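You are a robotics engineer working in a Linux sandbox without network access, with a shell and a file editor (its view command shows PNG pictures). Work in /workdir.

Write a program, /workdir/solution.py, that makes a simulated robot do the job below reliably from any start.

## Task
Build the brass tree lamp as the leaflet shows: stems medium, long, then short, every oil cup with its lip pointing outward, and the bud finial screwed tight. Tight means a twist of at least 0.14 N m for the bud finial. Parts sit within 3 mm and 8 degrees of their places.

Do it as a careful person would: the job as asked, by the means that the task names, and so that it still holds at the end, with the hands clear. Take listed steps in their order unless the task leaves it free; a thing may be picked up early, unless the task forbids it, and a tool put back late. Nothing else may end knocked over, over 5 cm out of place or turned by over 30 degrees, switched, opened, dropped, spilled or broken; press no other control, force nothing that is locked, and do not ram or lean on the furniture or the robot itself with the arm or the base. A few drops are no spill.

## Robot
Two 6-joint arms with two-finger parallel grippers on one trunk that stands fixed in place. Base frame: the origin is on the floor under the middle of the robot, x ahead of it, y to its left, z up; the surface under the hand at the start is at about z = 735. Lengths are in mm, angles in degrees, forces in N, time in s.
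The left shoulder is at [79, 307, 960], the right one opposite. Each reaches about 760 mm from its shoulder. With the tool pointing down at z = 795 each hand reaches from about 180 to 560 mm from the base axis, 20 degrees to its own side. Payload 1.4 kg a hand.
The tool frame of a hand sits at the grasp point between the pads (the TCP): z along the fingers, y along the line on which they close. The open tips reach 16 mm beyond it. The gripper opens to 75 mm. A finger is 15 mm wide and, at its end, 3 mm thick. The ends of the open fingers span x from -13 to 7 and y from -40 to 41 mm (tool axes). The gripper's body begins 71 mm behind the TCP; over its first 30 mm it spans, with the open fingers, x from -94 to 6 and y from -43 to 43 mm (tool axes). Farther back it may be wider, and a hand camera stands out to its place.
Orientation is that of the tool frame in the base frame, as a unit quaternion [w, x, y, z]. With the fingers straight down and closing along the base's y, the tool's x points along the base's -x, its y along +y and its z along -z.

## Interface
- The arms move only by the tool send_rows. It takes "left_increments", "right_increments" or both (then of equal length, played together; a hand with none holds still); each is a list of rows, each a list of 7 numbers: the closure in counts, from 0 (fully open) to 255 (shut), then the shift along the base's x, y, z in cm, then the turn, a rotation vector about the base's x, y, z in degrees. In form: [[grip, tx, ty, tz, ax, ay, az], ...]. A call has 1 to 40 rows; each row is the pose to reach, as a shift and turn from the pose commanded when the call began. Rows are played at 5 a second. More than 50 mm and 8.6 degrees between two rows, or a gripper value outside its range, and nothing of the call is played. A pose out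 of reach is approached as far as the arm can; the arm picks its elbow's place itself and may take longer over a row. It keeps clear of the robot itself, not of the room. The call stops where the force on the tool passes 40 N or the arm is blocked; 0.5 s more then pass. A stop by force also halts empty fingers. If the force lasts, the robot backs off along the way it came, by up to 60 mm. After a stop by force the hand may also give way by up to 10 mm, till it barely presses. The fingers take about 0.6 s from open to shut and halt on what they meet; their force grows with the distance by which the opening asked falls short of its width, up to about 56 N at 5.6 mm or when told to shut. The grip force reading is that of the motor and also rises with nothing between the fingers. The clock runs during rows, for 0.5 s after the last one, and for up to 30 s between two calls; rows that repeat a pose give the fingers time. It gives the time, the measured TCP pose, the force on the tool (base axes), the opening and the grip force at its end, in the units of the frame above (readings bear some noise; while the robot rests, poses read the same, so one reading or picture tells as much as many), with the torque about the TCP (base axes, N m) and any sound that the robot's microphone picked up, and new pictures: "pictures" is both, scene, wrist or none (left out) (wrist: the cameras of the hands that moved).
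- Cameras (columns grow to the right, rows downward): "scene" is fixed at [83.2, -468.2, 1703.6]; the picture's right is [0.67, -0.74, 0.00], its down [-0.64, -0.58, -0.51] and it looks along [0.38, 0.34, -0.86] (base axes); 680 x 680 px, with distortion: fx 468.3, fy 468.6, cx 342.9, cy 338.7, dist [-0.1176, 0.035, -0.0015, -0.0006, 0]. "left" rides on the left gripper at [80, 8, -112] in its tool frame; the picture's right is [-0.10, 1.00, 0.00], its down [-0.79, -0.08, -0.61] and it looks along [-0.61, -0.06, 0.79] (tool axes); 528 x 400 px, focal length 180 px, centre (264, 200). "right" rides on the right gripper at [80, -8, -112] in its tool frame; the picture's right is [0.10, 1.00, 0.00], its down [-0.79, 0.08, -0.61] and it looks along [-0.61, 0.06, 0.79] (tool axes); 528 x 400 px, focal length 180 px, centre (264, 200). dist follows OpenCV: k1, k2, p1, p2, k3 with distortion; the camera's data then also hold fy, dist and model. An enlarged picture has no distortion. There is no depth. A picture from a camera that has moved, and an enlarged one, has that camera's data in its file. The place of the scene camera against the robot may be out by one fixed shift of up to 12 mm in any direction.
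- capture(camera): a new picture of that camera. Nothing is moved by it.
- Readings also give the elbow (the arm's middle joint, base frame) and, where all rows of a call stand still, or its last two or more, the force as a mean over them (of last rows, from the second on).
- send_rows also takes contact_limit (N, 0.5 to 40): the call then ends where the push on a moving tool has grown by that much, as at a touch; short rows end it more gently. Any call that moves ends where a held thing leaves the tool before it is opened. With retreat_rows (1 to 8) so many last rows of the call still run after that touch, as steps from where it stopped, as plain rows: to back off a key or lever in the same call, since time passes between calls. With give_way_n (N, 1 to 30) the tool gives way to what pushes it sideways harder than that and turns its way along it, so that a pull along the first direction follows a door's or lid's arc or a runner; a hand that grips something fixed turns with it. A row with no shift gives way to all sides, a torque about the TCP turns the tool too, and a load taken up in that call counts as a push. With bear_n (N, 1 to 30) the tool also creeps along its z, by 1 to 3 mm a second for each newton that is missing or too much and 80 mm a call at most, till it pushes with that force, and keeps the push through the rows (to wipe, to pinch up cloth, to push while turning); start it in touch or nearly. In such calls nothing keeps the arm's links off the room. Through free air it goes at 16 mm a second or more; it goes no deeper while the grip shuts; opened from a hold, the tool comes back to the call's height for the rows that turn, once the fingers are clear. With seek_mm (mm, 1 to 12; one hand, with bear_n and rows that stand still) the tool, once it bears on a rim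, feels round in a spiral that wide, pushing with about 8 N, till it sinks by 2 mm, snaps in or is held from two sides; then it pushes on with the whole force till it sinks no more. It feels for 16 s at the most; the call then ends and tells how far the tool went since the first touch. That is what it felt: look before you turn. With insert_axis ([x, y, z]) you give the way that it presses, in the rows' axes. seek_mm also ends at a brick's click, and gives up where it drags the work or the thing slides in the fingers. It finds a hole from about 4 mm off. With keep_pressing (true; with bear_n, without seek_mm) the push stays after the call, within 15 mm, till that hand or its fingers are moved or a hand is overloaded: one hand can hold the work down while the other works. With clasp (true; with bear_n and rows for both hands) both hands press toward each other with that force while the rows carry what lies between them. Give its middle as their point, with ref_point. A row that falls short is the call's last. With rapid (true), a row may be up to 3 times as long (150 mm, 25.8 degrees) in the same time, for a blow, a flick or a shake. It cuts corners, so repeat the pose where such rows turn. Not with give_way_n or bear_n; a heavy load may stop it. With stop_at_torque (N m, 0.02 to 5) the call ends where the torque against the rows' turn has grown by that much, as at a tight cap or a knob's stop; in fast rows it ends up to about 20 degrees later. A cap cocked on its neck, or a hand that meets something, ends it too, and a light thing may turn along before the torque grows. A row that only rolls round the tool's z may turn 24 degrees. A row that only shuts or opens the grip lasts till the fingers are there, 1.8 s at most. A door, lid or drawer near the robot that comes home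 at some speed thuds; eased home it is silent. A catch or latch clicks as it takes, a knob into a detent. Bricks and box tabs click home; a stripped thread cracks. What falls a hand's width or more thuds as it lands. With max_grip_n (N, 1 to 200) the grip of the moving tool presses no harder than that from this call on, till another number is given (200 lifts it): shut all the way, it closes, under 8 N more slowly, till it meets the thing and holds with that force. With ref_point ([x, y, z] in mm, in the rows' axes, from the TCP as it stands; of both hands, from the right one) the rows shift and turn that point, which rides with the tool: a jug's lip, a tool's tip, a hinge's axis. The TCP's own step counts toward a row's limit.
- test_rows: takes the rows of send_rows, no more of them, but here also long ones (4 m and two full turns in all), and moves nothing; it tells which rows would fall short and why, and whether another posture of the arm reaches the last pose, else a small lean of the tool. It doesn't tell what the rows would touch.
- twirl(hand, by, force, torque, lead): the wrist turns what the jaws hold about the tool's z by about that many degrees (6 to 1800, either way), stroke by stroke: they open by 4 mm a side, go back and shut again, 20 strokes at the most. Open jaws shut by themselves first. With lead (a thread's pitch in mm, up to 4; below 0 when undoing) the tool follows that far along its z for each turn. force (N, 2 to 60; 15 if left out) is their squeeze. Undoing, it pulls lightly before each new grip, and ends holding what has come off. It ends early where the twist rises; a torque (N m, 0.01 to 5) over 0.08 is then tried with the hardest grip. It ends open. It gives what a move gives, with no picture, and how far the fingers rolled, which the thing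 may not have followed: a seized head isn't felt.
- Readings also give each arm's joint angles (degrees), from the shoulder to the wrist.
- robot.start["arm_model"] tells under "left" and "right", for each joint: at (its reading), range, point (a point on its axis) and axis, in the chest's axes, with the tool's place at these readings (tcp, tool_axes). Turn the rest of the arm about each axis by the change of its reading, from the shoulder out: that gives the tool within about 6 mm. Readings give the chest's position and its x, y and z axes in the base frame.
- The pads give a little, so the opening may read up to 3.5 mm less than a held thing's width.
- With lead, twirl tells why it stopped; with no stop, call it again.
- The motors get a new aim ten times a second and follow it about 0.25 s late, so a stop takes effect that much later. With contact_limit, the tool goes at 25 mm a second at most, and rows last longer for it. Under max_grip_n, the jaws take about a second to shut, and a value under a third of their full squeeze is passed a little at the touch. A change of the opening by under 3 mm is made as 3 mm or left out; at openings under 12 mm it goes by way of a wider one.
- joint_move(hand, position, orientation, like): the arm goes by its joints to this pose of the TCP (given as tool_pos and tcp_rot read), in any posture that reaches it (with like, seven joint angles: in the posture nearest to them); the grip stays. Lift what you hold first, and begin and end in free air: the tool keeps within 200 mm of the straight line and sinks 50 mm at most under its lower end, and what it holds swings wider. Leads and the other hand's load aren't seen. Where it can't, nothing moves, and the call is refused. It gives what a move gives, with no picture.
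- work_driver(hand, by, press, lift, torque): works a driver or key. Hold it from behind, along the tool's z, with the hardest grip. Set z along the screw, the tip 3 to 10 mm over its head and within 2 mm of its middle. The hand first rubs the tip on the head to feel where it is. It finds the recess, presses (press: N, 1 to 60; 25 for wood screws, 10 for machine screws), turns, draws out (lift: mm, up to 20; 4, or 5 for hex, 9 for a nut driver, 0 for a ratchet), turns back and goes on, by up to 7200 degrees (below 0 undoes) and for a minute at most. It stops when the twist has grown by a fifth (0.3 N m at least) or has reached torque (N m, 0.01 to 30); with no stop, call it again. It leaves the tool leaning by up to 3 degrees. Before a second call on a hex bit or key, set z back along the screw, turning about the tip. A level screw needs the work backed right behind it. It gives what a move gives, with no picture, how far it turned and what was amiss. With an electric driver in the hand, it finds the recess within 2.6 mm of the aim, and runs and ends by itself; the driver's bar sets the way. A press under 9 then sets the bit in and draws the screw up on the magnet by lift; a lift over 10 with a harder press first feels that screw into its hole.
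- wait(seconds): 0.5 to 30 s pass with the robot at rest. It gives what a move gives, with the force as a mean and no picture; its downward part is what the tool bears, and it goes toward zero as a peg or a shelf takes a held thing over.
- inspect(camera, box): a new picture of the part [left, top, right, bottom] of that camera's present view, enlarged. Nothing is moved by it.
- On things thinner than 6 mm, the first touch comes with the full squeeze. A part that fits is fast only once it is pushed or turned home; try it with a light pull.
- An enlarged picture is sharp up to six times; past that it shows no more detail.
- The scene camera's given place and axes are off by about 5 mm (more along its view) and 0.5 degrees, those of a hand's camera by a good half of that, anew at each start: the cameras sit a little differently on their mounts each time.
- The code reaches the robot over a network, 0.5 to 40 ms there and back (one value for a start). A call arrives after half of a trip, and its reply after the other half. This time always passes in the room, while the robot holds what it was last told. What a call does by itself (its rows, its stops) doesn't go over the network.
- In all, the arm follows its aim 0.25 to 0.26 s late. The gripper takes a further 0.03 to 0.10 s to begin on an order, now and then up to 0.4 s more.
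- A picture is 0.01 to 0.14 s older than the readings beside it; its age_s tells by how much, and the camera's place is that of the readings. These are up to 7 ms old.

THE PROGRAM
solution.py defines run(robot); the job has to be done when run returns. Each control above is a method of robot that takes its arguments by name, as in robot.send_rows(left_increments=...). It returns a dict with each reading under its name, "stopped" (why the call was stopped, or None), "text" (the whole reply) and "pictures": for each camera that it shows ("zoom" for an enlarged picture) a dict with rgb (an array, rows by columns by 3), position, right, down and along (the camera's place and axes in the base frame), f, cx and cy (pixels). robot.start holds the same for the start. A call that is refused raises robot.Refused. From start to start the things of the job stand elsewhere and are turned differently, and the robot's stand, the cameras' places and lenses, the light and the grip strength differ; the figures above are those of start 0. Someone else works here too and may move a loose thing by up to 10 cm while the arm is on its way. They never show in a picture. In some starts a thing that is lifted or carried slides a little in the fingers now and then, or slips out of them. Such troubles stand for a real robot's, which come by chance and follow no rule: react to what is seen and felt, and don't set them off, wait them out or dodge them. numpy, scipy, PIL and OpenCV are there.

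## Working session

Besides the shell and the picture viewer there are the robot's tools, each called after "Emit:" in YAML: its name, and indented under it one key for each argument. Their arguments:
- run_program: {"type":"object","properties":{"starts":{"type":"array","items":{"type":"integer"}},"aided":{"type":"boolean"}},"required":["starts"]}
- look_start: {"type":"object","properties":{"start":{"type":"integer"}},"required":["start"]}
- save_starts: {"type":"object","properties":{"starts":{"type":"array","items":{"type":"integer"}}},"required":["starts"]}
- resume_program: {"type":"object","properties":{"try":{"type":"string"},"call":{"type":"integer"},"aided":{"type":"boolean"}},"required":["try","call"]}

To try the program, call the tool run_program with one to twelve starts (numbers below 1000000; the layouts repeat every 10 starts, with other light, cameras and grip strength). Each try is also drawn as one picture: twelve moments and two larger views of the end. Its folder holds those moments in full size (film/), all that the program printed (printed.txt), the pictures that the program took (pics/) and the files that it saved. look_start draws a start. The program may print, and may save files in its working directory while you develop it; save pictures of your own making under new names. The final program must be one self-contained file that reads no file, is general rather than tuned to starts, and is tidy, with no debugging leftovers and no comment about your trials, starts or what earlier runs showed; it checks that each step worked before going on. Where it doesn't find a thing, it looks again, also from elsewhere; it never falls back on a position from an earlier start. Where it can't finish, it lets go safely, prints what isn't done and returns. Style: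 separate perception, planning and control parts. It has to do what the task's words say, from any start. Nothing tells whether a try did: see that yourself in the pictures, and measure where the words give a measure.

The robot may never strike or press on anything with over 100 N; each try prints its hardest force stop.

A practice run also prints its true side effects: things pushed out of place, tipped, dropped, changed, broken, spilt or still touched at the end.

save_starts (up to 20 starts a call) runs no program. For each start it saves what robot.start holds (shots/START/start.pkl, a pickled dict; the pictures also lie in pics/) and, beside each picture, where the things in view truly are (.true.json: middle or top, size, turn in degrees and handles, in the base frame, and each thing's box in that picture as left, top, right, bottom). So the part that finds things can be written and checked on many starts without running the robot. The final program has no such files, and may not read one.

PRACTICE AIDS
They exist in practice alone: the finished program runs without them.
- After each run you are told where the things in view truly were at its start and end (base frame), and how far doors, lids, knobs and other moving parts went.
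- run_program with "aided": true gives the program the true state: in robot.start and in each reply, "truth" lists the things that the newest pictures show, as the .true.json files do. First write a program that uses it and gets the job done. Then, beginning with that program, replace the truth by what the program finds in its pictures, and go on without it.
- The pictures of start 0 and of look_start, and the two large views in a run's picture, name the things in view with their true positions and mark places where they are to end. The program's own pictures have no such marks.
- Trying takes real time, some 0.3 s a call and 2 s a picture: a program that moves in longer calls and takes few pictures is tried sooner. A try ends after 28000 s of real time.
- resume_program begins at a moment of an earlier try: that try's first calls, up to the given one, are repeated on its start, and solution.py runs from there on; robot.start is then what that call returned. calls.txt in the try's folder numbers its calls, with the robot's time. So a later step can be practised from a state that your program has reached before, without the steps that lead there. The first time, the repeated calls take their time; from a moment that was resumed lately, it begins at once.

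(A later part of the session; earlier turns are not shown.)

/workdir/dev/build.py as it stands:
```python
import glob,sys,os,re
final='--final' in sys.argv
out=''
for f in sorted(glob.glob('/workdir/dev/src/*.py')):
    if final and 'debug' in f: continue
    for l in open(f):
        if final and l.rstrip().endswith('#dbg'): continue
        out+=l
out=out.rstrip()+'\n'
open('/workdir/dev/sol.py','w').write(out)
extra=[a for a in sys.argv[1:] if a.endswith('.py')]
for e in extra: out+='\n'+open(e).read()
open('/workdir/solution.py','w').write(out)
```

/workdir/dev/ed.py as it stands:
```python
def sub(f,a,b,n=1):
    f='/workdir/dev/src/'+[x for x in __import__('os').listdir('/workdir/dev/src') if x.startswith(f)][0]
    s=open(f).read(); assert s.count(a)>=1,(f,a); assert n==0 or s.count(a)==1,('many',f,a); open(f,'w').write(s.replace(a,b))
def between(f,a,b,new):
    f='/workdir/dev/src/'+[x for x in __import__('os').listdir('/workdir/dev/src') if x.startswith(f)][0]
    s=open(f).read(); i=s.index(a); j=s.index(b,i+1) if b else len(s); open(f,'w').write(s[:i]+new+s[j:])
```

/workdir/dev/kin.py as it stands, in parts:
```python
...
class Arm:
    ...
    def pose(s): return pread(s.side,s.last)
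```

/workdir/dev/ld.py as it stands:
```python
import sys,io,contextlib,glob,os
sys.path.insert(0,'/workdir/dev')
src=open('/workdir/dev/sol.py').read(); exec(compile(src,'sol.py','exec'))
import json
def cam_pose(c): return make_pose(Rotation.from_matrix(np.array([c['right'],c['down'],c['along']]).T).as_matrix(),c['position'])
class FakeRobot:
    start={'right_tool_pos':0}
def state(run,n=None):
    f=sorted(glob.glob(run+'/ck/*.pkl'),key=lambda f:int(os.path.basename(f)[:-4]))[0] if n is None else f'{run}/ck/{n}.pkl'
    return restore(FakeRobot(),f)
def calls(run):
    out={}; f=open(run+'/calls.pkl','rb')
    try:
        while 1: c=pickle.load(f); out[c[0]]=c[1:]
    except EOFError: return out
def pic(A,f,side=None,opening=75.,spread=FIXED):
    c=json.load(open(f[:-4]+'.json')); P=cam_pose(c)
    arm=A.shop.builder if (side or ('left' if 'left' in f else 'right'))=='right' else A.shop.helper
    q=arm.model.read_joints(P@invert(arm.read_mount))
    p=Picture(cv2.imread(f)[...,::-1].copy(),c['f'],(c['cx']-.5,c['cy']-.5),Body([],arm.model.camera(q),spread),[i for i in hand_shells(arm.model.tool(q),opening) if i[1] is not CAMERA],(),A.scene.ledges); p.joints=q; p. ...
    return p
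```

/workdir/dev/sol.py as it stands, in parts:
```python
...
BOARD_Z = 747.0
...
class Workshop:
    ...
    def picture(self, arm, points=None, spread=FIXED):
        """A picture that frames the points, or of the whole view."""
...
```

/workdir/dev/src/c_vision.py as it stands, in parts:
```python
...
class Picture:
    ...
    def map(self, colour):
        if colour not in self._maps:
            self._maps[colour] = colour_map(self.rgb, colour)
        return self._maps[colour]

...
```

```bash
cd /workdir; cat dev/src/f_job.py; cat dev/src/e_control.py
```

```text
# ======================================================================================
# The job: looking, handling and building
# ======================================================================================

VIEW_SIZE, VIEW_FOCAL = np.array([528, 400]), 180.0
CARRY_SQUEEZE = 25.0
SCREW_SQUEEZE = 45.0
SCREW_OPENING = 44.0
SEATING_TORQUE = 0.15
TIGHT_LAG = 2.1
MOST_TRIES = 10
TRAVEL_FLOOR = 800.0
ROOMY_WAYS = [(45.0, 0), (30.0, 0)]
TIGHT_WAYS = [(30.0, 40), (20.0, 40), (12.0, 60)]
HOVER_GAP = 10.0
IN_HAND_SPREAD = (3, 3, 3, 1.5, 1.5, 1.5)


class Workshop:
    """Both arms and the scene: moves the arms through free air and keeps the scene up to date."""

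    def __init__(self, robot):
        self.arms = self.builder, self.helper = Arm(robot, "right"), Arm(robot, "left")
        self.scene = Scene()
        self.last_seen = np.array([480.0, 0.0, BOARD_Z])
        self.false_alarms = []

    def other(self, arm):
        return self.helper if arm is self.builder else self.builder

    @property
    def loads(self):
        return [arm.load for arm in self.arms if arm.held]

    def brass(self, *but):
        """All the brass that is known, but for these bodies."""
        return [body for body in self.scene.lamp + self.scene.loose if body not in but]

    def missing(self):
        """The kinds of the parts whose places are not known."""
        kinds = list(KIT)
        for body in self.scene.fitted + self.scene.loose + self.loads:
            kinds.remove(body.kind)
        return kinds

    def lose(self, part):
        """Notes that a loose part has to be looked for again."""
        self.scene.loose.remove(part)
        self.last_seen = part.middle

    def other_clusters(self, arm):
        other = self.other(arm)
        return [clustered(np.vstack([apply(pose, shell.points) for pose, shell in other.shells(other.joints)]), 60.0)]

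    def follow_free_way(self, arm, goal, attempts):
        """Takes the arm to a posture, by the first of the attempts (room, scatter) that finds a way; tells if one did."""
        for room, scatter in attempts:
            obstacles = self.scene.obstacles(floor=TRAVEL_FLOOR - room / 2, others=self.other_clusters(arm))
            path = plan_travel(arm.model, obstacles, arm.aim, goal, arm.shells, room, scatter)
            if path is not None:
                stopped = arm.follow(path)
                if stopped:
                    raise Setback(f"the {arm.side} arm stopped on its way: {stopped}")
                arm.trust_reading()
                return True
        return False

    def reaches(self, arm, goal, beside_other=False):
        """The same, with the other arm making way if it has to, unless the arm is to work beside it."""
        if arm.model.leeway(goal) < 0:
            return False
        room = Obstacles([], self.other_clusters(arm)[0]).clearance(arm.shells(goal[None]), 60.0)[0]
        if room < 60 and not beside_other:
            self.park(self.other(arm))
        if self.follow_free_way(arm, goal, ROOMY_WAYS):
            return True
        if not beside_other:
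            self.park(self.other(arm))
        return self.follow_free_way(arm, goal, TIGHT_WAYS)

    def travel(self, arm, tool):
        if not self.reaches(arm, arm.model.joints_for(tool)):
            raise Setback(f"no free way for the {arm.side} arm")

    def park(self, arm):
        goal = np.array([15.0 if arm is self.helper else -25.0, -15, 95, 65, 0, 0])
        if np.abs(arm.aim - goal).max() > 3:
            self.follow_free_way(arm, goal, ROOMY_WAYS + TIGHT_WAYS)

    def withdraw(self, arm):
        """Backs the open hand off what it has let go."""
        arm.slide(shift(clear_way(arm.model, self.scene.obstacles(), arm.tool, arm.opening)) @ arm.tool)

    def view(self, arm, target, azimuth, pitch, distance, roll=None, beside_other=False):
        """Brings the arm's camera to bear on the target; tells whether it could."""
        others = self.other_clusters(arm) if beside_other else []
        toward = (arm.model.shoulder - self.other(arm).model.shoulder)[:3, 3] / 20
        obstacles = self.scene.obstacles(floor=TRAVEL_FLOOR + 15, others=others + [other + toward for other in others])
        goal = plan_view(arm.model, obstacles, arm.aim, target, azimuth, pitch, distance, roll)
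        return goal is not None and self.reaches(arm, goal, beside_other)

    def picture(self, arm, points=None, spread=FIXED):
        """A picture that frames the points, or of the whole view."""
        window = None
        if points is not None:
            local = apply(invert(arm.model.camera(arm.joints)), points)
            pixels = (VIEW_SIZE / 2 + VIEW_FOCAL * local[:, :2] / np.maximum(local[:, 2:], 20)).clip(0, VIEW_SIZE)
            size = np.round(VIEW_SIZE * np.clip(((np.ptp(pixels, axis=0) + 24) / VIEW_SIZE).max(), 0.25, 0.6))
            corner = np.round((pixels.max(0) + pixels.min(0) - size) / 2).clip(0, VIEW_SIZE - size)
            window = np.r_[corner, corner + size]
        rgb, focal, centre, joints = arm.shoot(window)
        other = self.other(arm)
        hand = [item for item in hand_shells(arm.model.tool(joints), arm.opening) if item[1] is not CAMERA]
        picture = Picture(rgb, focal, centre, Body([], arm.model.camera(joints), spread),
                          hand, other.model.shells(other.joints, other.opening), self.scene.ledges)
        picture.joints = joints
        return picture

    def find_mount(self, arm):
        """Measures where the camera sits against the fingers."""
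        best = 0.0
        for y, azimuth in ((-40, 0), (-100, -30), (40, 30)):
            tool = shift(300, arm.model.shoulder[1, 3] + y, 900) @ tool_attitude(azimuth, -12.0)
            self.travel(arm, tool)
            rgb, focal, centre, _ = arm.shoot((172, 140, 356, 280))
            picture = Picture(rgb, focal, centre, Body([], arm.read_mount, (0.2, 0.2, 0.2, 3, 3, 3)))
            match = find_mount(picture, arm.opening)
            if match > best:
                best, arm.model.mount = match, picture.eye.pose
            if best > 0.8:
                break

    def learn_posture(self, arm, board=None):
        """Measures where the arm's camera truly is, against the boards and the foot, and refines its model.

        board: one that is to be searched for first, because the model may still be far out. Gives the picture.
        """
        picture = self.picture(arm, spread=(2.5,) * 3 + (15,) * 3 if board else (0.6,) * 3 + (4,) * 3)
        if board:
            found = find_board(picture, 2 * board.pieces[0].max(0)[:2], board.pose[1, 3])
            if found is None:
                return picture
            picture.eye.pose = board.pose @ invert(found) @ picture.eye.pose
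        scene = self.scene
        marks = scene.boards + [Body.of(FOOT, foot.pose, (0, 0, 0, 1.5, 1.5, 0)) for foot in scene.lamp[:1]]
        fit([picture], marks, (10, 8, 6, 4, 3, 2, 2) if board else (4, 3, 2, 2), scene.fitted + scene.loose + self.loads)
        if max(mark.match for mark in marks) > 0.55:
            arm.model.learn(picture.joints, picture.eye.pose, picture.eye.covariance)
        if scene.foot and arm is self.builder and min(marks[0].match, marks[-1].match) > 0.6:
            scene.move_lamp((marks[-1].pose - scene.foot.pose)[:3, 3] / 2)
        return picture

    def mind_strays(self, picture):
        """Notes brass that no known part accounts for, so that the arms keep off it till it is examined."""
        scene = self.scene
        unseen = picture.mask([scene.leaflet]) | picture.screened()
        unseen |= cv2.dilate(picture.mask(self.brass() + self.loads), np.ones((15, 15), np.uint8))
        for blob in brass_blobs(picture, unseen, [], scene.zone):
            log('STRAY', blob.spot, 'area %.0f cut %.1f scale %.2f' % (blob.area, blob.cut, blob.scale))  #dbg
            noted = [stray.mean(0) for stray in scene.strays] + self.false_alarms
            steep = angle_between(picture.eye.pose[:3, 3] - blob.spot, UP) < 62
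            if steep and blob.area > 600 and blob.scale > 0.55 and all(norm((blob.spot - spot)[:2]) > 35 for spot in noted):
                points = np.vstack([picture.on_plane(blob.pixels, BOARD_Z + height) for height in (5, 15, 25)])
                scene.strays.append(thinned(points, 6.0))
                show('stray', picture, self.brass())  #dbg

    def examine_strays(self):
        while self.scene.strays:
            spot = self.scene.strays[-1].mean(0)
            if not self.examine(spot, 150):
                self.false_alarms.append(spot)
            self.scene.strays.pop()

    def measure_board(self, arm, size, near_y, eye_spread):
        """Finds a board for the first time."""
        for azimuth, pitch in ((0, 25), (25, 30), (-25, 30), (0, 40)):
            target = np.array([480.0, near_y, BOARD_Z])
            if self.view(arm, target, bearing(target - arm.model.shoulder[:3, 3]) + azimuth, pitch, 430):
                picture = self.picture(arm, spread=eye_spread)
                found = find_board(picture, size, near_y)
                if found is not None:
                    board = board_body(size, found, (0, 0, 4, 20, 20, 0))
                    fit([picture], [board] + self.scene.boards, (12, 10, 8, 6, 4, 3, 2, 2), self.scene.lamp)
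                    if board.match > 0.5:
                        return board_body(size, board.pose)
        raise Setback("a board is not to be seen")

    def calibrate(self, arm, board):
        """Looks at the board from several sides, to learn how far the arm's readings are out."""
        for azimuth, pitch, distance, roll in ((0, 25, 430, 0), (-30, 35, 420, 45), (-25, 50, 380, -30),
                                               (0, 55, 400, 0), (30, 50, 380, 30), (35, 30, 420, -45)):
            if self.view(arm, board.pose[:3, 3], azimuth, pitch, distance, roll):
                self.learn_posture(arm, board)
        if len(arm.model.sightings) < 4:
            raise Setback(f"the {arm.side} camera does not see its board well")

    def find_foot(self):
        """Finds the lamp foot on the work board, or finds it again."""
        scene, arm = self.scene, self.builder
        start = scene.foot.pose if scene.foot else scene.work_board.pose @ shift(0, 50, 0)
        for azimuth in (0, -30, 30):
            if self.view(arm, start[:3, 3], azimuth, 40, 400):
                picture = self.picture(arm)
                foot = Body.of(FOOT, start, (0, 0, 0, 20, 20, 0))
                foot.pose = shift(board_shift(picture, foot, 110)) @ foot.pose
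                clutter = [Body.of(part.kind, foot.pose @ invert(start) @ part.pose) for part in scene.fitted]
                fit([picture], [foot], (6, 4, 3), clutter)
                fit([self.picture(arm, foot.points)], [foot], (8, 5, 3, 3), clutter)
                if foot.match > 0.55:
                    scene.foot = scene.foot or Body.of(FOOT, foot.pose)
                    scene.move_lamp((foot.pose - scene.foot.pose)[:3, 3])
                    return
        raise Setback("the lamp foot is not to be seen")

    def get_bearings(self):
        scene, builder, helper = self.scene, self.builder, self.helper
        scene.work_board = scene.parts_board = scene.foot = None
        self.find_mount(builder)
        self.find_mount(helper)
        scene.work_board = self.measure_board(builder, WORK_BOARD, builder.model.shoulder[1, 3], (2, 2, 0.5, 5, 5, 12))
        self.calibrate(builder, scene.work_board)
        self.find_foot()
        self.park(helper)
        scene.parts_board = self.measure_board(builder, PARTS_BOARD, scene.work_board.pose[1, 3] + 560, (0.2,) * 3 + (1.0,) * 3)
        self.calibrate(helper, scene.parts_board)

    def identify(self, pictures):
        """Looks in the pictures for the parts that are missing."""
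        scene, wanted = self.scene, self.missing()
        if not wanted:
            return []
        found = find_parts(pictures, wanted, self.brass() + self.loads, [scene.leaflet], scene.support, scene.zone)
        scene.loose += found
        return found

    def arm_for(self, point):
        return self.helper if point[1] > self.scene.parts_board.pose[1, 3] - 230 else self.builder

    def glance(self, point, azimuth, pitch, distance, radius):
        """A picture, if one can be had, of what lies within the radius round a point."""
        arm = self.arm_for(point)
        if not self.view(arm, point, bearing(point - arm.model.shoulder[:3, 3]) + azimuth, pitch, distance):
            return []
        self.learn_posture(arm)
        return [self.picture(arm, ring(radius, 0, 12) + point)]

    def survey(self):
        """Looks over both boards and round them."""
        scene = self.scene
        for board, looks in ((scene.parts_board, [(-30, -90, -15), (-30, 70, 20), (-120, 0, 0)]),
                             (scene.work_board, [(-70, 60, -10), (-50, -130, 20), (70, -150, -15), (100, -20, -25), (90, 110, 20)])):
            self.identify([picture for x, y, azimuth in looks
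                           for picture in self.glance((board.pose @ shift(x, y, 0))[:3, 3], azimuth, 22, 340, 150)])

    def examine(self, point, radius):
        """Looks afresh, from two sides, at what lies round a point; gives the parts that it newly finds."""
        pictures = [picture for azimuth in (-35, 35) for picture in self.glance(point, azimuth, 28, 170 + radius, radius)]
        self.forget_absent(pictures)
        return self.identify(pictures)

    def confirm(self, part):
        """Looks closely at a part that was found from afar."""
        self.scene.loose.remove(part)
        self.examine(part.middle, part.kind.radius + 20)
        if part.kind in self.missing() and all(norm(part.middle - other.middle) > 22 for other in self.scene.loose):
            self.scene.loose.append(part)

    def forget_absent(self, pictures):
        """Drops the loose parts that the pictures show not to be in their places."""
        for part in list(self.scene.loose):
            others = self.brass(part) + self.loads
            views = [picture for picture in pictures if picture.clear_view(part, others) > 0.7]
            if views and max(measured(view, part, 8, resting_spread(part.pose), others).match for view in views) < 0.45:
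                self.scene.loose.remove(part)

    def search(self, kind):
        """Looks where a part was last seen, then farther and farther off, till none of that kind is missing."""
        near = np.r_[self.last_seen[:2], BOARD_Z]
        spots = apply(self.scene.work_board.pose, box((-130, 90), np.arange(-260, 700, 170), [0]))
        for spot in [near] + sorted(spots, key=lambda spot: norm(spot - near)):
            if kind in self.missing():
                for part in self.examine(spot, 150):
                    if part in self.scene.loose:
                        self.confirm(part)


# ======================================================================================
# Control: one arm with its gripper and camera
# ======================================================================================

ROWS_PER_SECOND = 5


class Setback(Exception):
    """A step did not work out; the job looks again and goes on from what it finds."""


def camera_pose(shot):
    axes = np.array([shot["right"], shot["down"], shot["along"]]).T
    return make_pose(Rotation.from_matrix(axes).as_matrix(), shot["position"])


class Arm:
    """Plays paths of joints as rows, works the gripper and takes pictures."""

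    def __init__(self, robot, side):
        self.robot, self.side, self.reply = robot, side, robot.start
        self.commanded = self.read_pose
        self.read_mount = invert(self.commanded) @ camera_pose(robot.start["pictures"][side])
        shoulder = np.r_[robot.start["arm_model"][side]["point"][0][:2], robot.start["chest position"][2]]
        self.model = ArmModel(shoulder, self.read_mount)
        self.closure, self.squeeze = 0.0, 200.0
        self.held = self.in_hand = self.taken_from = None

    def reading(self, name):
        return np.asarray(self.reply[f"{self.side}_{name}"], float)

    @property
    def read_pose(self):
        return make_pose(Rotation.from_quat(np.roll(self.reading("tcp_rot"), -1)).as_matrix(), self.reading("tool_pos"))

    @property
    def joints(self):
        return self.model.read_joints(self.read_pose)

    @property
    def aim(self):
        return self.model.read_joints(self.commanded)

    @property
    def tool(self):
        return self.model.tool(self.joints)

    @property
    def opening(self):
        return float(self.reading("gripper_width"))

    @property
    def load(self):
        """The held part, where it is thought to be."""
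        return Body.of(self.held, self.tool @ self.in_hand)

    def shells(self, joints):
        shells = self.model.shells(joints, self.opening)
        return shells + [(shells[0][0] @ self.in_hand, self.held.shell)] if self.held else shells

    @property
    def lag(self):
        """The twist from the aim to the tool. The joints are soft, so it tells of loads and touches."""
        return twist_between(self.commanded, self.read_pose)

    def play(self, rows_of_joints, **options):
        """Sends one row for each posture; gives why the robot stopped early, or None."""
        poses = self.model.read_pose(np.asarray(rows_of_joints))
        for first in range(0, len(poses), 40):
            batch = poses[first:first + 40]
            twists = twist_between(self.commanded, batch)
            rows = np.c_[np.full(len(twists), self.closure), twists[:, 3:] / 10, twists[:, :3]]
            try:
                self.reply = self.robot.send_rows(**{f"{self.side}_increments": rows.tolist()}, pictures="none",
                                                  max_grip_n=self.squeeze, **options)
            except self.robot.Refused as refusal:
                raise Setback(f"the robot refused a move: {refusal}") from refusal
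            stopped = self.reply["stopped"] or ("out of reach" if "out of reach" in self.reply["text"] else None)
            self.commanded = self.read_pose if stopped else batch[-1]
            if self.held and (self.opening < 10 or "left the tool" in (stopped or "")):
                kind, self.held = self.held, None
                raise Setback(f"the {kind.name} slipped out of the fingers")
            if stopped:
                return stopped
        return None

    def trust_reading(self):
        """With an empty hand in free air, a lag means that the robot aims elsewhere than was reckoned."""
        if not self.held and (norm(self.lag[3:]) > 2.8 or norm(self.lag[:3]) > 0.9):
            self.commanded = nudge(self.commanded, 0.8 * self.lag)

    def follow(self, path, speed=170.0, **options):
        """Moves along a path of joints at that speed (mm/s), easing in and out."""
        dense = np.vstack([np.linspace(a, b, int(np.abs(a - b).max()) + 2) for a, b in zip(path, path[1:])])
        poses = self.model.read_pose(dense)
        steps = twist_between(poses[:-1], poses[1:])
        turns = np.maximum(norm(steps[:, :3]), np.abs(np.diff(dense, axis=0)).max(1) * 0.8)
        effort = np.r_[0, np.cumsum(np.maximum(norm(steps[:, 3:]) * ROWS_PER_SECOND / speed, turns / 7.8) + 1e-9)]
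        count = int(effort[-1]) + 2
        pace = np.minimum(np.minimum(np.arange(count) + 0.5, np.arange(count)[::-1] + 0.5), 1.0)
        marks = np.cumsum(pace) / pace.sum() * effort[-1]
        return self.play(np.stack([np.interp(marks, effort, column) for column in dense.T], 1), **options)

    def _move_through(self, path, speed, **options):
        if self.model.leeway(path).min() < min(self.model.leeway(path[0]), 0) - 0.5:
            raise Setback("a pose is out of reach")
        return self.follow(path, speed, **options)

    def aim_at(self, tool, speed, **options):
        """Moves the aim of the tool to a pose in a straight line."""
        return self._move_through(straight_path(self.model, self.model.tool(self.aim), tool), speed, **options)

    def slide(self, tool, speed=90.0, **options):
        """Moves the tool to a pose in a straight line; the arm's droop under a load is made up for."""
        droop = twist_between(self.model.tool(self.aim), self.tool) if self.held else np.zeros(6)
        return self.aim_at(nudge(tool, -droop), speed, **options)

    def shift_aim(self, twist, speed):
        return self.aim_at(nudge(self.model.tool(self.aim), twist), speed)

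    def push(self, way, speed):
        """Moves the aim along a way; gives how far the tool came along it."""
        start = self.tool
        self.shift_aim(np.r_[0, 0, 0, way], speed)
        return (self.tool - start)[:3, 3] @ way / norm(way)

    def swing(self, point, angle, sink=0.0, **options):
        """Turns the aim about the upright line through the point, and lowers it on the way."""
        shares = np.linspace(0, 1, int(abs(angle) / 3) + 2)
        tools = shift(0.0, 0.0, -sink * shares) @ turn_about(point, angle * shares) @ self.model.tool(self.aim)
        return self._move_through(self.model.joints_for(tools), 90.0, **options)

    def relax(self):
        """Hands the load over to what it rests on, so that the hand will not spring up when it opens."""
        self.aim_at(self.tool, 25.0)
        if norm(self.lag[3:]) > 2:
            self.aim_at(self.tool, 25.0)

    def set_opening(self, opening):
        """The fingers go to this opening during the next move."""
        self.closure = float(np.clip(255 * (1 - opening / MAX_OPENING), 0, 255))

    def open(self, opening):
        self.set_opening(opening)
        self.held = None
        self.play([self.aim] * 2)

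    def shut(self, squeeze):
        self.closure, self.squeeze = 255.0, squeeze
        self.play([self.aim] * 3)

    def shoot(self, window=None):
        """A picture of the whole view or of a window in it, as (rgb, focal length, centre, joints)."""
        if window is None:
            shot = self.robot.capture(camera=self.side)["pictures"][self.side]
        else:
            shot = self.robot.inspect(camera=self.side, box=[int(edge) for edge in window])["pictures"]["zoom"]
        joints = self.model.read_joints(camera_pose(shot) @ invert(self.read_mount))
        return np.asarray(shot["rgb"]), shot["f"], (shot["cx"] - 0.5, shot["cy"] - 0.5), joints
```

```bash
cd /workdir/dev; cat ev6.py; cat ev2.py; cat ev5.py; diff <(sed -n '/^def looks_into/,/^def edge_equations/p' ../runs/018_start30/solution.py) <(sed -n '/^def looks_into/,/^def edge_equations/p' sol.py)
```

```text
"""ev6.py kind runs: chained in-hand errors (look_in_hand, sight) against truth"""
from ev5 import *
flt=sys.argv[1]; exec(os.environ.get('X',''),sys.modules['ld'].__dict__); E=[]; Y=[]
for run in sys.argv[2:]:
    run='018_start'+run if len(run)<4 else run; R=Replay('/workdir/runs/'+run); prev=None; line=''
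    end=min([int(l[1:].split()[0]) for l in open(f'/workdir/runs/{run}/log.txt') if 'CKPT checking' in l]+[9999])
    Fs=sorted(glob.glob(f'/workdir/cases/{run}/*_*.pkl'),key=lambda f:int(re.findall(r'_(\d+)\.pkl',f)[0])); last=None
    def flush():
        global line,last
        if last is not None:
            E.append(last)
            if os.environ.get('ALL') or abs(last[3])>2.5 or norm(last[:2])>2 or last[4]<55: print(run[-2:],line,'|',last.round(1))
        line=''; last=None
    for f in Fs:
        name=os.path.basename(f).rsplit('_',1)[0]
        if name=='sees': flush(); prev=None; continue
        n,F,a,k=load_case(f,R)
        if n>end: break
        arm=a[0] if name=='look_in_hand' else F.builder
        if name=='sight' and len(a)>2 or arm.held is None or flt not in arm.held.name: continue
        W=true_frame(F,R)
        def err(P):
            P=W@P; t=truth_of(R,arm.held,P[:3,3]); return wrap(bearing(P[:3,0])-t['yaw']),t
        if prev is not None: arm.in_hand=prev if norm(twist_between(prev,arm.in_hand)[:3])<90 else prev@arm.held.flip
        else: line='%d pick %+.0f'%(n,err(arm.load.pose)[0])
        out=getattr(F,name)(*a,**k); prev=arm.in_hand
        line+=' %s %+.0f'%(name[0],err(arm.load.pose)[0])
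        if name=='sight':
            load,seen=out; ye,t=err(load.pose); S=turn('z',-bearing(W[:3,:3]@(load.middle-arm.model.camera(arm.joints)[:3,3])))[:3,:3]
            foot=truth_of(R,FOOT,0) or truth_of(R,MEDIUM,0); z0=747 if a[0].kind is FOOT else F.scene.seat(a[0].kind)[2,3]
            mine=W[:3,:3]@(apply(load.pose,np.array([CENTRE.get(arm.held,arm.held.middle)]))[0]-seen.pose[:3,3])
            cr=truth_of(R,a[0].kind,0); be=wrap(bearing((W@seen.pose)[:3,0])-cr['yaw']-(45 if a[0].kind is LOWER_CROWN else 90),360/a[0].kind.folds) if a[0].kind.reach and cr else 0
            last=np.r_[S@(mine-np.array(t['centre'])+np.r_[foot['centre'][:2],z0]),(ye-be)*(arm.held is CUP),load.match*100,tilt_of(load.pose)-t['tilt'],be]
    flush()
E=np.array(E); print(len(E),'depth across z yaw match tilt baseyaw\nmean',E.mean(0),'\nsd',E.std(0),'\nmax',np.abs(E).max(0))
from ev import *
import ld
run,N=sys.argv[1],int(sys.argv[2]); ims=[]
def ov(p,bodies,clutter):
    im=cv2.resize(p.rgb,None,fx=1.5,fy=1.5,interpolation=cv2.INTER_CUBIC)
    for b in bodies:
        for src,hid in edge_sources(p,b,p.mask([*clutter,*[o for o in bodies if o is not b]])):
            pts,uv,n=p.outline(src,hid)
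            if not len(pts): continue
            off,w=p.edge_offsets(src.colour,uv,n,4)
            for q,nn,o,ww in zip(uv,n,off,w):
                cv2.circle(im,tuple(((q+.5)*1.5).astype(int).tolist()),1,(255,0,255) if src is b else (0,0,255),-1)
                if ww>.3: cv2.circle(im,tuple(((q+nn*o+.5)*1.5).astype(int).tolist()),1,(0,255,0),-1)
    return im
old=ld.fit
def fit2(P,B,r,c=()):
    if len(P)==2 and os.environ.get('PRE'): ims.extend(ov(p,B,c) for p in P)
    old(P,B,r,c); print(r,[b.pose[:3,3] for b in B],[round(b.match,2) for b in B])
    if len(P)==2 or r[-1]==3: ims.extend(ov(p,B,c) for p in P)
ld.fit=fit2
for R,n,F,a,k in cases(run,sys.argv[3] if len(sys.argv)>3 else 'sight'):
    if n==N: getattr(F,sys.argv[3] if len(sys.argv)>3 else 'sight')(*a,**k); break
ims=ims[-int(os.environ.get("N",4)):] if os.environ.get("N") else ims[:4]; ims+=[ims[0]*0]*(len(ims)%2)
cv2.imwrite('/workdir/view/a.png',np.vstack([np.hstack(ims[i:i+2]) for i in range(0,len(ims),2)])[...,::-1])
"""ev5.py kind runs: errors of sees() against truth (X=code to patch)"""
from ev import *
import ld
def true_frame(F,R):
    T=getattr(R,'board',None)
    if T is None:
        T=R.board=next((t for c in R.C.values() for t in c[3]['truth'] if t['name']=='lamp work board'))
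    return shift(*T['centre'][:2],747)@turn('z',T['yaw']+90)@invert(F.scene.work_board.pose)
if __name__=='__main__':
  flt=sys.argv[1]; exec(os.environ.get('X',''),sys.modules['ld'].__dict__); E=[]
  old=ld.measured; got=[]
  ld.measured=lambda *a,**k:(got.append(old(*a,**k)),got[-1])[1]
  for run in sys.argv[2:]:
    for R,n,F,a,k in cases('018_start'+run if len(run)<4 else run,'sees'):
        arm,part,radius=a
        if flt not in part.kind.name or part.middle[2]>790: continue
        W=true_frame(F,R); F.sees(*a,**k); b=got[-1]; P=W@b.pose
        mine=apply(P,np.array([CENTRE.get(b.kind,b.kind.middle)]))[0]; t=truth_of(R,b.kind,mine)
        if t is None: continue
        S=turn('z',-bearing((W@b.pose-W@arm.model.camera(arm.joints))[:3,3]))[:3,:3]; e=S@(mine-t['centre'])
        ye=wrap(bearing(P[:3,0])-t['yaw']) if t['tilt']<10 and b.kind is CUP else 0
        up=t['tilt']<10 or b.kind is not CUP
        if norm(e)<12 and up: E.append(np.r_[e,ye,b.match*100,b.middle[2]<752,arm.side=='left'])
        if os.environ.get('ALL') or b.match<.62 or (up and abs(ye)>3): print(run[-2:],n,arm.side[0],radius,'%.2f'%b.match,e.round(1),'yaw %.0f'%ye,'tilt %.0f/%d'%(tilt_of(b.pose),t['tilt']))
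  E=np.array(E)
  for nm,s in(('table r',(E[:,5]==1)&(E[:,6]==0)),('board r',(E[:,5]==0)&(E[:,6]==0)),('table l',(E[:,5]==1)&(E[:,6]==1)),('board l',(E[:,5]==0)&(E[:,6]==1))):
    if s.any(): print(nm,s.sum(),'mean',E[s,:5].mean(0),'sd',E[s,:5].std(0))
6,10c6,15
<     """The things whose outlines show for a body, each with the mask of where they do not."""
<     yield body, clutter
<     if body.kind is CUP and looks_into(picture, body):
<         wall = cv2.erode(picture.mask([body]), np.ones((3, 3), np.uint8))
<         yield Body(CUP_TOP, body.pose, colour="light"), clutter | (1 - wall)
---
>     """The things whose outlines show for a body, each with the mask of where they do not.
> 
>     A cup shows its rim as well, but not its wall where that mirrors the table.
>     """
>     if body.kind is not CUP or not looks_into(picture, body):
>         return [(body, clutter)]
>     rim = Body(CUP_TOP, body.pose, colour="rim")
>     inside = cv2.erode(picture.mask([body]), np.ones((3, 3), np.uint8))
>     mirroring = inside & (1 - picture.mask([rim])) & (picture.map("brass") < 0.4)
>     return [(body, clutter | cv2.dilate(mirroring, np.ones((9, 9), np.uint8))), (rim, clutter | (1 - inside))]
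```

```bash
cd /workdir/dev; diff ../runs/018_start30/solution.py ../solution.py
```

```text
426c426
<     """How much each pixel looks like brass, a green board, a light rim, a white wick or the dark gripper."""
---
>     """How much each pixel looks like brass, a green board, a cup's light rim, a white wick or the dark gripper."""
430,431d429
<     if colour == "light":
<         return np.log(r + g + 30) * 1.2
438c436,437
<     return np.minimum(yellow + glare, 1)
---
>     brass = np.minimum(yellow + glare, 1)
>     return brass / 2 + np.log(r + g + 30) * 1.2 if colour == "rim" else brass
586,590c585,594
<     """The things whose outlines show for a body, each with the mask of where they do not."""
<     yield body, clutter
<     if body.kind is CUP and looks_into(picture, body):
<         wall = cv2.erode(picture.mask([body]), np.ones((3, 3), np.uint8))
<         yield Body(CUP_TOP, body.pose, colour="light"), clutter | (1 - wall)
---
>     """The things whose outlines show for a body, each with the mask of where they do not.
> 
>     A cup shows its rim as well, but not its wall where that mirrors the table.
>     """
>     if body.kind is not CUP or not looks_into(picture, body):
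>         return [(body, clutter)]
>     rim = Body(CUP_TOP, body.pose, colour="rim")
>     inside = cv2.erode(picture.mask([body]), np.ones((3, 3), np.uint8))
>     mirroring = inside & (1 - picture.mask([rim])) & (picture.map("brass") < 0.4)
>     return [(body, clutter | cv2.dilate(mirroring, np.ones((9, 9), np.uint8))), (rim, clutter | (1 - inside))]
630c634
<                     blocks.append((*found[:2], rates, np.full(len(rates), index), np.full(len(rates), source is body)))
---
>                     blocks.append((*found[:2], rates, np.full(len(rates), index)))
633c637
<         offsets, clarity, rates, owners, outer = (np.concatenate(column) for column in zip(*blocks))
---
>         offsets, clarity, rates, owners = (np.concatenate(column) for column in zip(*blocks))
647,648c651
<         own = owners == index
<         body.match = min(on_edge[own].sum() / (np.where(outer[own], 1.0, 0.5).sum() + 5), 0.97)
---
>         body.match = on_edge[owners == index].sum() / (np.count_nonzero(owners == index) + 5)
719,721c722,725
<     if any_turn and body.kind.folds:
<         if body.kind is CUP:
<             fit([picture], [body], (10, 6, 4), clutter)
---
>     if any_turn and body.kind.reach:
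>         body.pose = body.pose @ best_turn([picture], body, clutter)
>     for _ in range(2 * (any_turn and body.kind is CUP)):
>         fit([picture], [body], (12, 8, 4), clutter)
```

```bash
cd /workdir/dev; time python3 ev6.py cup 30 31 33 34 36 38; N=2 python3 ev2.py 018_start38 347
```

```text
30 234 pick +1 l +0 l +0 s +2 s +2 s +2 s +3 | [ 0.7 -0.4  1.4  3.8 64.3 -2.3 -0.4]
30 311 pick +4 l +1 l +2 s +2 s +2 s +1 s +2 | [-0.3  1.   2.1  2.8 63.3 -2.3 -0.6]
30 368 pick +0 l -1 l +1 s +1 s +2 | [-6.   0.9  5.3  2.1 65.  -0.2 -0.3]
30 624 pick +1 l +1 l +1 s +2 s +3 s +2 | [-6.8  0.8  5.3  2.6 55.5  0.4 -0.2]
31 314 pick +0 l +1 l -0 s -0 s -0 s +1 | [-5.   0.1  4.5  1.4 64.1  0.2 -0.7]
31 369 pick +0 l +1 l +0 s -2 s -5 | [ 1.5 -1.2  2.3 -5.3 75.  -1.3 -0.4]
33 164 pick -1 l +1 l +1 s +1 s +3 s +2 | [ 2.   0.1  0.6  2.7 68.7  2.4 -0.4]
33 375 pick +1 l +0 l +2 s -0 s +2 s +1 s +0 | [-5.3 -0.1  5.   0.2 59.3 -0.3 -0. ]
33 540 pick -0 l +1 l +1 s -0 s +0 | [ 2.1 -0.1  1.3  0.  85.9 -0.8  0.2]
33 592 pick +0 l -0 l -0 s +4 s +5 s +4 s +6 s +5 s +6 | [ 1.8 -2.5  1.   5.5 48.8  0.9  0.3]
33 750 pick +2 l +0 l +0 s +15 s +12 l +1 | [ 0.  -2.4 15.9 11.3 58.6 -0.9  0.6]
33 879 pick +1 l +1 l +0 s +12 s +10 s +7 s +7 s +8 s +7 s +6 s +9 s +7 l +2 | [-4.6 -2.7 14.4  6.3 50.   7.6  0.9]
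34 392 pick -1 l +1 l -0 s -2 s -2 s -2 | [ 2.4 -0.8  2.5 -1.5 73.1 -1.6 -0.6]
34 519 pick -0 l -0 l -1 s +1 s +2 s +0 | [ 2.9  0.   2.6  0.6 66.  -0.4 -0. ]
34 578 pick -0 l -1 l -1 s -0 s -0 s +2 | [-3.6  0.7  3.3  1.8 54.5  0.1  0.4]
36 338 pick -1 l +1 l +1 s +0 s +0 | [-6.5  1.2  5.5  0.6 56.9  0.1 -0.2]
36 389 pick -0 l +1 l -0 s -1 s -2 s -2 | [ 2.5 -0.2  1.5 -1.4 73.5 -1.4 -0.2]
36 563 pick +1 l +1 l +1 s +2 s +2 s +2 | [-6.6  1.2  5.4  2.3 49.  -0.1 -0.3]
38 241 pick -1 l -1 l -0 s +1 s -0 s +0 | [-1.5 -1.5  2.8  1.3 57.5 -1.3 -1.1]
38 347 pick -1 l +0 l +1 s +1 s +0 s +2 s +2 s +2 | [-13.8   1.4  11.1   1.7  31.7   1.4   0.1]
38 425 pick -0 l -1 l -1 s +1 s -3 s -1 | [ 4.7 -2.5  0.2 -0.9 46.7  0.4  0. ]
38 611 pick -1 l +0 l -0 s -0 s -0 s -0 | [-8.8 -0.7  4.6  0.2 54.2 -1.2 -0.6]
45 depth across z yaw match tilt baseyaw
mean [-0.83 -0.18  2.99  1.01 67.24 -0.2  -0.04] 
sd [ 3.56  1.04  3.27  2.51 11.49  1.72  0.44] 
max [13.79  2.66 15.91 11.3  85.88  7.57  1.07]
real	0m46.783s
user	0m46.475s
sys	0m0.352s
Traceback (most recent call last):
  File "/workdir/dev/ev2.py", line 23, in <module>
    ims=ims[-int(os.environ.get("N",4)):] if os.environ.get("N") else ims[:4]; ims+=[ims[0]*0]*(len(ims)%2)
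                                                                                     ~~~^^^
IndexError: list index out of range
```

```bash
cd /workdir/dev; ls ../cases/018_start38 | grep -E "_3[4-9][0-9]\.pkl" | sort -t_ -k2 -n | tr '\n' ' '; grep -n "^\[\? *3[4-9][0-9] " ../runs/018_start38/log.txt | head -50
```

```text
look_in_hand_347.pkl look_in_hand_349.pkl sees_340.pkl sees_342.pkl sight_352.pkl sight_355.pkl sight_358.pkl sight_361.pkl sight_364.pkl sight_373.pkl sees_377.pkl sees_379.pkl sees_395.pkl sees_397.pkl 191:[340 445s c49]   fit learn_posture [0.94 0.86 0.  ] [-0.19 -0.35  0.   -1.98 -0.57  1.17]
192:[341 445s c50] look oil cup 0.60 [-0.24 -0.4  -1.2  -0.42  4.07 -1.47]
193:[341 445s c50] STRAY [622.01 118.71 755.  ] area 458 cut 7.7 scale 0.77
194:[343 447s c50] look oil cup 0.56 [-0.26 -0.48 -0.15 -0.16 -0.59  0.85]
195:[346 452s c50] gripped oil cup width 40.5 of 41.0 [-0.17  0.06  0.33  0.51  0.91  1.3 ]
196:[348 454s c51] in hand oil cup 0.72 [-1.29 -1.15 -0.83  1.14  0.28 -0.43] width 40.5
197:[350 460s c51] in hand oil cup 0.85 [-0.45  0.23 -0.84  0.77  0.01 -0.96] width 40.5
198:[354 465s c51] sight 0.59 0.97 [ 0.49 -0.31  0.83  1.2  -0.19 -1.8 ]
199:[354 465s c51] line up [ 0.29 -0.04  0.73  3.04 -0.39 -9.98] base [-0.07 -0.01 -0.39  0.77  0.14 -1.61]
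200:[357 467s c51] sight 0.58 0.97 [ 0.89  0.08  2.05 -0.05  0.    0.04]
201:[357 467s c51] line up [ 0.41 -0.37  2.77 -1.3  -0.38  0.14] base [-0.04 -0.2  -0.26  1.53 -0.94 -1.65]
202:[360 468s c51] sight 0.62 0.97 [-2.03  0.79 -0.26 -2.74 -0.06  3.38]
203:[360 468s c51] line up [-1.73  0.49  0.05 -3.14  2.93  3.68] base [ 0.09 -0.21 -0.23  1.4  -0.81 -1.27]
204:[363 470s c52] sight 0.62 0.97 [-0.14 -0.05 -0.58 -0.17 -0.06  0.15]
205:[363 470s c52] line up [-0.76  0.35 -0.71 -2.12  2.2   0.36] base [ 0.04  0.01 -0.21  0.69  0.92 -1.38]
206:[366 471s c52] sight 0.65 0.96 [ 0.15 -0.31  0.33 -0.14 -0.08  0.14]
207:[366 471s c52] line up [-0.24  0.02  0.01  0.07  0.19  0.65] base [-0.04 -0.05 -0.19  0.79  0.81 -1.32]
208:[368 473s c52] inserted 11.4 of 11.2
209:[368 473s c52] entered F [-0.3 -0.3  1.8] M [ 0.04  0.   -0.01] lag [ 0.33  0.45 -0.01 -0.03  0.92  2.65]
210:[369 473s c52] crown back 0.0
211:[370 474s c52] seated F [-2.7 -1.5  0.2] M [-0.03  0.01 -0.02] lag [-0.01  0.03  0.14 -0.2   0.7   1.1 ]
212:[375 477s c52] CHECK oil cup 0.85 0.95 [-0.33  0.55  5.43  0.34  0.53  1.1 ] base [-0.07  0.02 -0.22  0.26  0.81 -1.44]
213:[375 477s c52] ==== CKPT setting a cup on the four-armed crown
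214:[375 477s c53] MOVE oil cup(343,317 t0) l c13 a=24 wp=24 az=55 -> (292,5 t0)
215:[377 484s c53]   fit learn_posture [0.   0.96 0.  ] [-0.3   0.07  0.17  1.9  -0.27  1.32]
216:[378 484s c53] look oil cup 0.84 [ 0.13  0.09  0.42 -1.49  1.39  1.28]
217:[380 485s c53] look oil cup 0.00 [ 0.    0.    0.15 -3.93 -2.88 -2.26]
218:[380 485s c53] SETBACK the oil cup is not under the hand 
219:[380 485s c53] ==== CKPT setting a cup on the four-armed crown
220:[383 490s c54]   fit learn_posture [0.88 0.95 0.81] [ 0.02  0.11  0.23  0.22 -0.81 -1.28]
221:[386 492s c54]   fit learn_posture [0.94 0.92 0.71] [-0.33  0.64 -0.2   2.44  1.03  2.62]
222:[387 492s c57]   found oil cup [402.09 262.22 759.04] tilt 0 yaw 56 match 0.94
223:[389 496s c57]   fit learn_posture [0.94 0.94 0.94] [ 0.22 -0.01 -0.28  0.01  0.04  0.84]
224:[392 499s c57]   fit learn_posture [0.87 0.96 0.  ] [-0.41  0.63 -0.    2.34  3.27  1.98]
225:[393 499s c58]   found oil cup [402.44 261.75 759.12] tilt 1 yaw 59 match 0.97
226:[393 499s c58] MOVE oil cup(440,378 t0) l c14 a=32 wp=32 az=76 -> (376,173 t0)
227:[395 502s c58]   fit learn_posture [0.   0.97 0.  ] [ 0.09 -0.02  0.05 -0.84 -3.76  0.34]
228:[396 502s c58] look oil cup 0.95 [ 0.22  0.25  0.81 -0.38  3.28  1.49]
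229:[398 504s c58] look oil cup 0.97 [-0.16  0.12  0.05 -0.38  0.05 -0.69]
```

```bash
cd /workdir/dev; PRE=1 N=4 python3 ev2.py 018_start38 352
```

```text
(12, 8, 5) [array([ 411.87, -104.07,  855.23]), array([ 474.04, -156.17,  829.41])] [np.float64(0.91), np.float64(0.94)]
(8, 6, 4, 3, 3) [array([ 409.37, -101.95,  857.24]), array([ 474.1 , -156.22,  829.29])] [np.float64(0.58), np.float64(0.98)]
```

View /workdir/view/a.png

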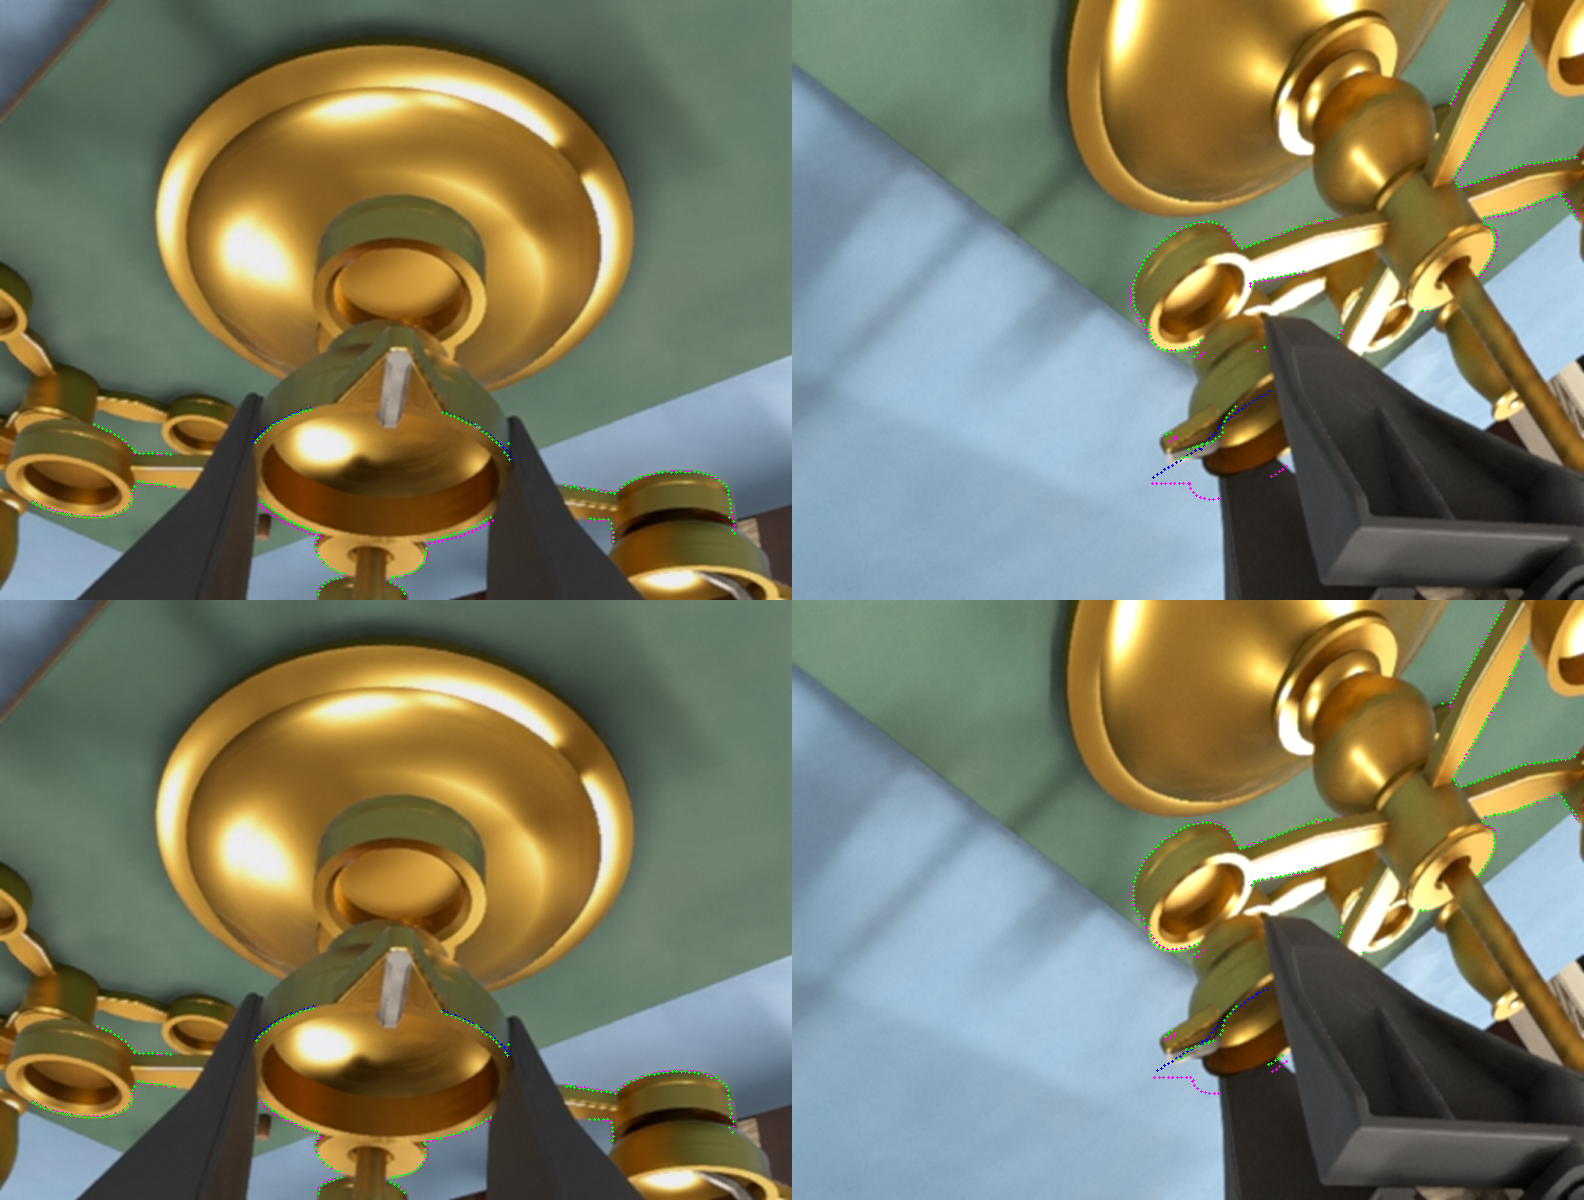

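```bash
cd /workdir/dev; cat > e1.py <<'EOF'
from ed import *
sub('c_','''    A cup shows its rim as well, but not its wall where that mirrors the table.
''','''    A cup shows its rim as well. Standing on the table, it does not show its wall where that mirrors the table.
''')
sub('c_','''(picture.map("brass") < 0.4)
''','''(picture.map("brass") < 0.4) & (body.pose[2, 3] < BOARD_Z + 8)
''')
EOF
python3 e1.py; python3 build.py; time python3 ev6.py cup 30 31 33 34 36 38
```

```text
30 234 pick +1 l +0 l -0 s +3 s +2 s +2 s +3 | [ 0.6 -0.3  1.9  3.6 58.4 -2.8 -0.3]
30 311 pick +4 l +1 l +2 s +2 s +2 s +1 s +1 | [-1.   1.   2.8  1.9 54.4 -2.3 -0.5]
30 420 pick -0 l -1 l -1 s -6 s -6 s -7 | [ 1.7 -0.1  2.6 -6.8 54.4 -1.4 -0.3]
31 369 pick +0 l +1 l +0 s -2 s -6 | [ 1.3 -1.2  2.4 -5.3 59.1 -1.2 -0.4]
33 164 pick -1 l -1 l +1 s +2 s +3 s +2 | [ 2.2  0.1  0.6  2.6 57.3  2.5 -0.4]
33 592 pick +0 l -0 l -0 s +4 s +5 s +4 s +5 s +6 s +7 | [ 1.7 -1.7  2.1  6.7 52.3 -2.6  0.3]
33 750 pick +2 l +0 l +0 s +15 s +12 l +1 | [-0.2 -2.6 15.8 11.2 43.2  0.1  0.6]
33 879 pick +1 l +1 l +1 s +12 s +10 s +8 s +8 s +6 s +2 s -1 s -3 s -5 l +1 | [ 0.1 -1.   4.6 -5.6 43.8 -0.4  1.1]
33 981 pick +0 l -2 l -2 s -0 s +1 s +2 s +2 | [ 0.6 -1.2  2.4  1.4 54.2 -0.1  1.1]
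36 338 pick -1 l +1 l +1 s -1 s -3 | [-3.   1.4  3.5 -2.3 53.7  0.3 -0.2]
36 389 pick -0 l +1 l -0 s -2 s -2 s -3 | [ 2.2  0.1  1.7 -2.4 64.6 -1.4 -0.2]
38 241 pick -1 l -1 l -0 s -1 s -1 s -1 | [-0.3 -1.3  2.4  0.5 52.5 -1.6 -1.1]
38 347 pick -1 l +0 l +1 s -1 s -3 s -2 s -3 s -4 | [ 1.   1.6  1.7 -4.1 54.7  0.2  0. ]
38 667 pick +0 l +0 l -0 s +1 s +2 s +1 s +1 | [ 1.2 -1.3  0.9  1.3 53.9 -1.2 -0.1]
45 depth across z yaw match tilt baseyaw
mean [ 0.5  -0.12  2.18  0.31 63.1  -0.55 -0.03] 
sd [0.97 0.92 2.22 2.97 7.88 1.28 0.44] 
max [ 3.02  2.64 15.77 11.25 76.13  3.42  1.09]
real	1m2.651s
user	1m1.767s
sys	0m0.812s
```

```bash
cd /workdir/dev; cat tw2.py; python3 tw2.py 018_start30 018_start31 018_start33 018_start34 018_start36 018_start38 2>&1 | cut -c1-220 | head -70
```

```text
import sys; sys.path.insert(0,'dev')
from tw import *
import cv2
ims=[]
for run in sys.argv[1:]:
    C=load(run); L=open(f'runs/{run}/log.txt').read().split('\n')
    stop=[int(l[1:].split()[0]) for l in L if 'stroke' in l and 'STOP' in l and 'STOPPED' not in l][0]
    def yaw(n,nm):
        return next((t['yaw'] for t in C[n][2]['truth'] if t['name']==nm),np.nan)
    y0=yaw(stop,'bud finial')-yaw(stop,'lamp foot'); P=[]
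    for l in L:
        if ' twist ' in l:
            n=int(l[1:].split()[0]); v=[float(x) for x in re.findall(r'-?\d+\.?\d*',l.split('twist')[1])]
            P.append(((y0-yaw(n,'bud finial')+yaw(n,'lamp foot')+20)%360-20,v[8],v[2]*.14,(v[9]-25)/5))
    P=np.array(P); im=np.full((380,520,3),255,np.uint8); f=lambda x,y:(int(20+x*8),int(360-y*500))
    for y in np.arange(0,.71,.1): cv2.line(im,f(0,y),f(62,y),(220,)*3); cv2.putText(im,'%.1f'%y,(0,f(0,y)[1]),0,.35,0)
    for x in range(0,61,10): cv2.line(im,f(x,0),f(x,.7),(220,)*3); cv2.putText(im,'%d'%x,(f(x,0)[0],375),0,.35,0)
    for k,c in((1,(255,0,0)),(2,(0,0,255)),(3,(0,160,0))):
        q=np.array([f(*p) for p in P[:,[0,k]] if np.isfinite(p).all()]); cv2.polylines(im,[q],False,c); [cv2.circle(im,tuple(p.tolist()),2,c,-1) for p in q]
    cv2.putText(im,run,(30,20),0,.5,0); ims.append(im)
ims+=[ims[0]*0]*(-len(ims)%3)
cv2.imwrite('view/a.png',np.vstack([np.hstack(ims[i:i+3]) for i in range(0,len(ims),3)]))
Traceback (most recent call last):
  File "/workdir/dev/tw2.py", line 6, in <module>
    C=load(run); L=open(f'runs/{run}/log.txt').read().split('\n')
                   ~~~~^^^^^^^^^^^^^^^^^^^^^^^
FileNotFoundError: [Errno 2] No such file or directory: 'runs/018_start30/log.txt'
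```

```bash
cd /workdir; python3 dev/tw2.py 018_start30 018_start31 018_start33 018_start34 018_start36 018_start38 2>&1 | cut -c1-220 | head -70
```

```text
(no output)
```

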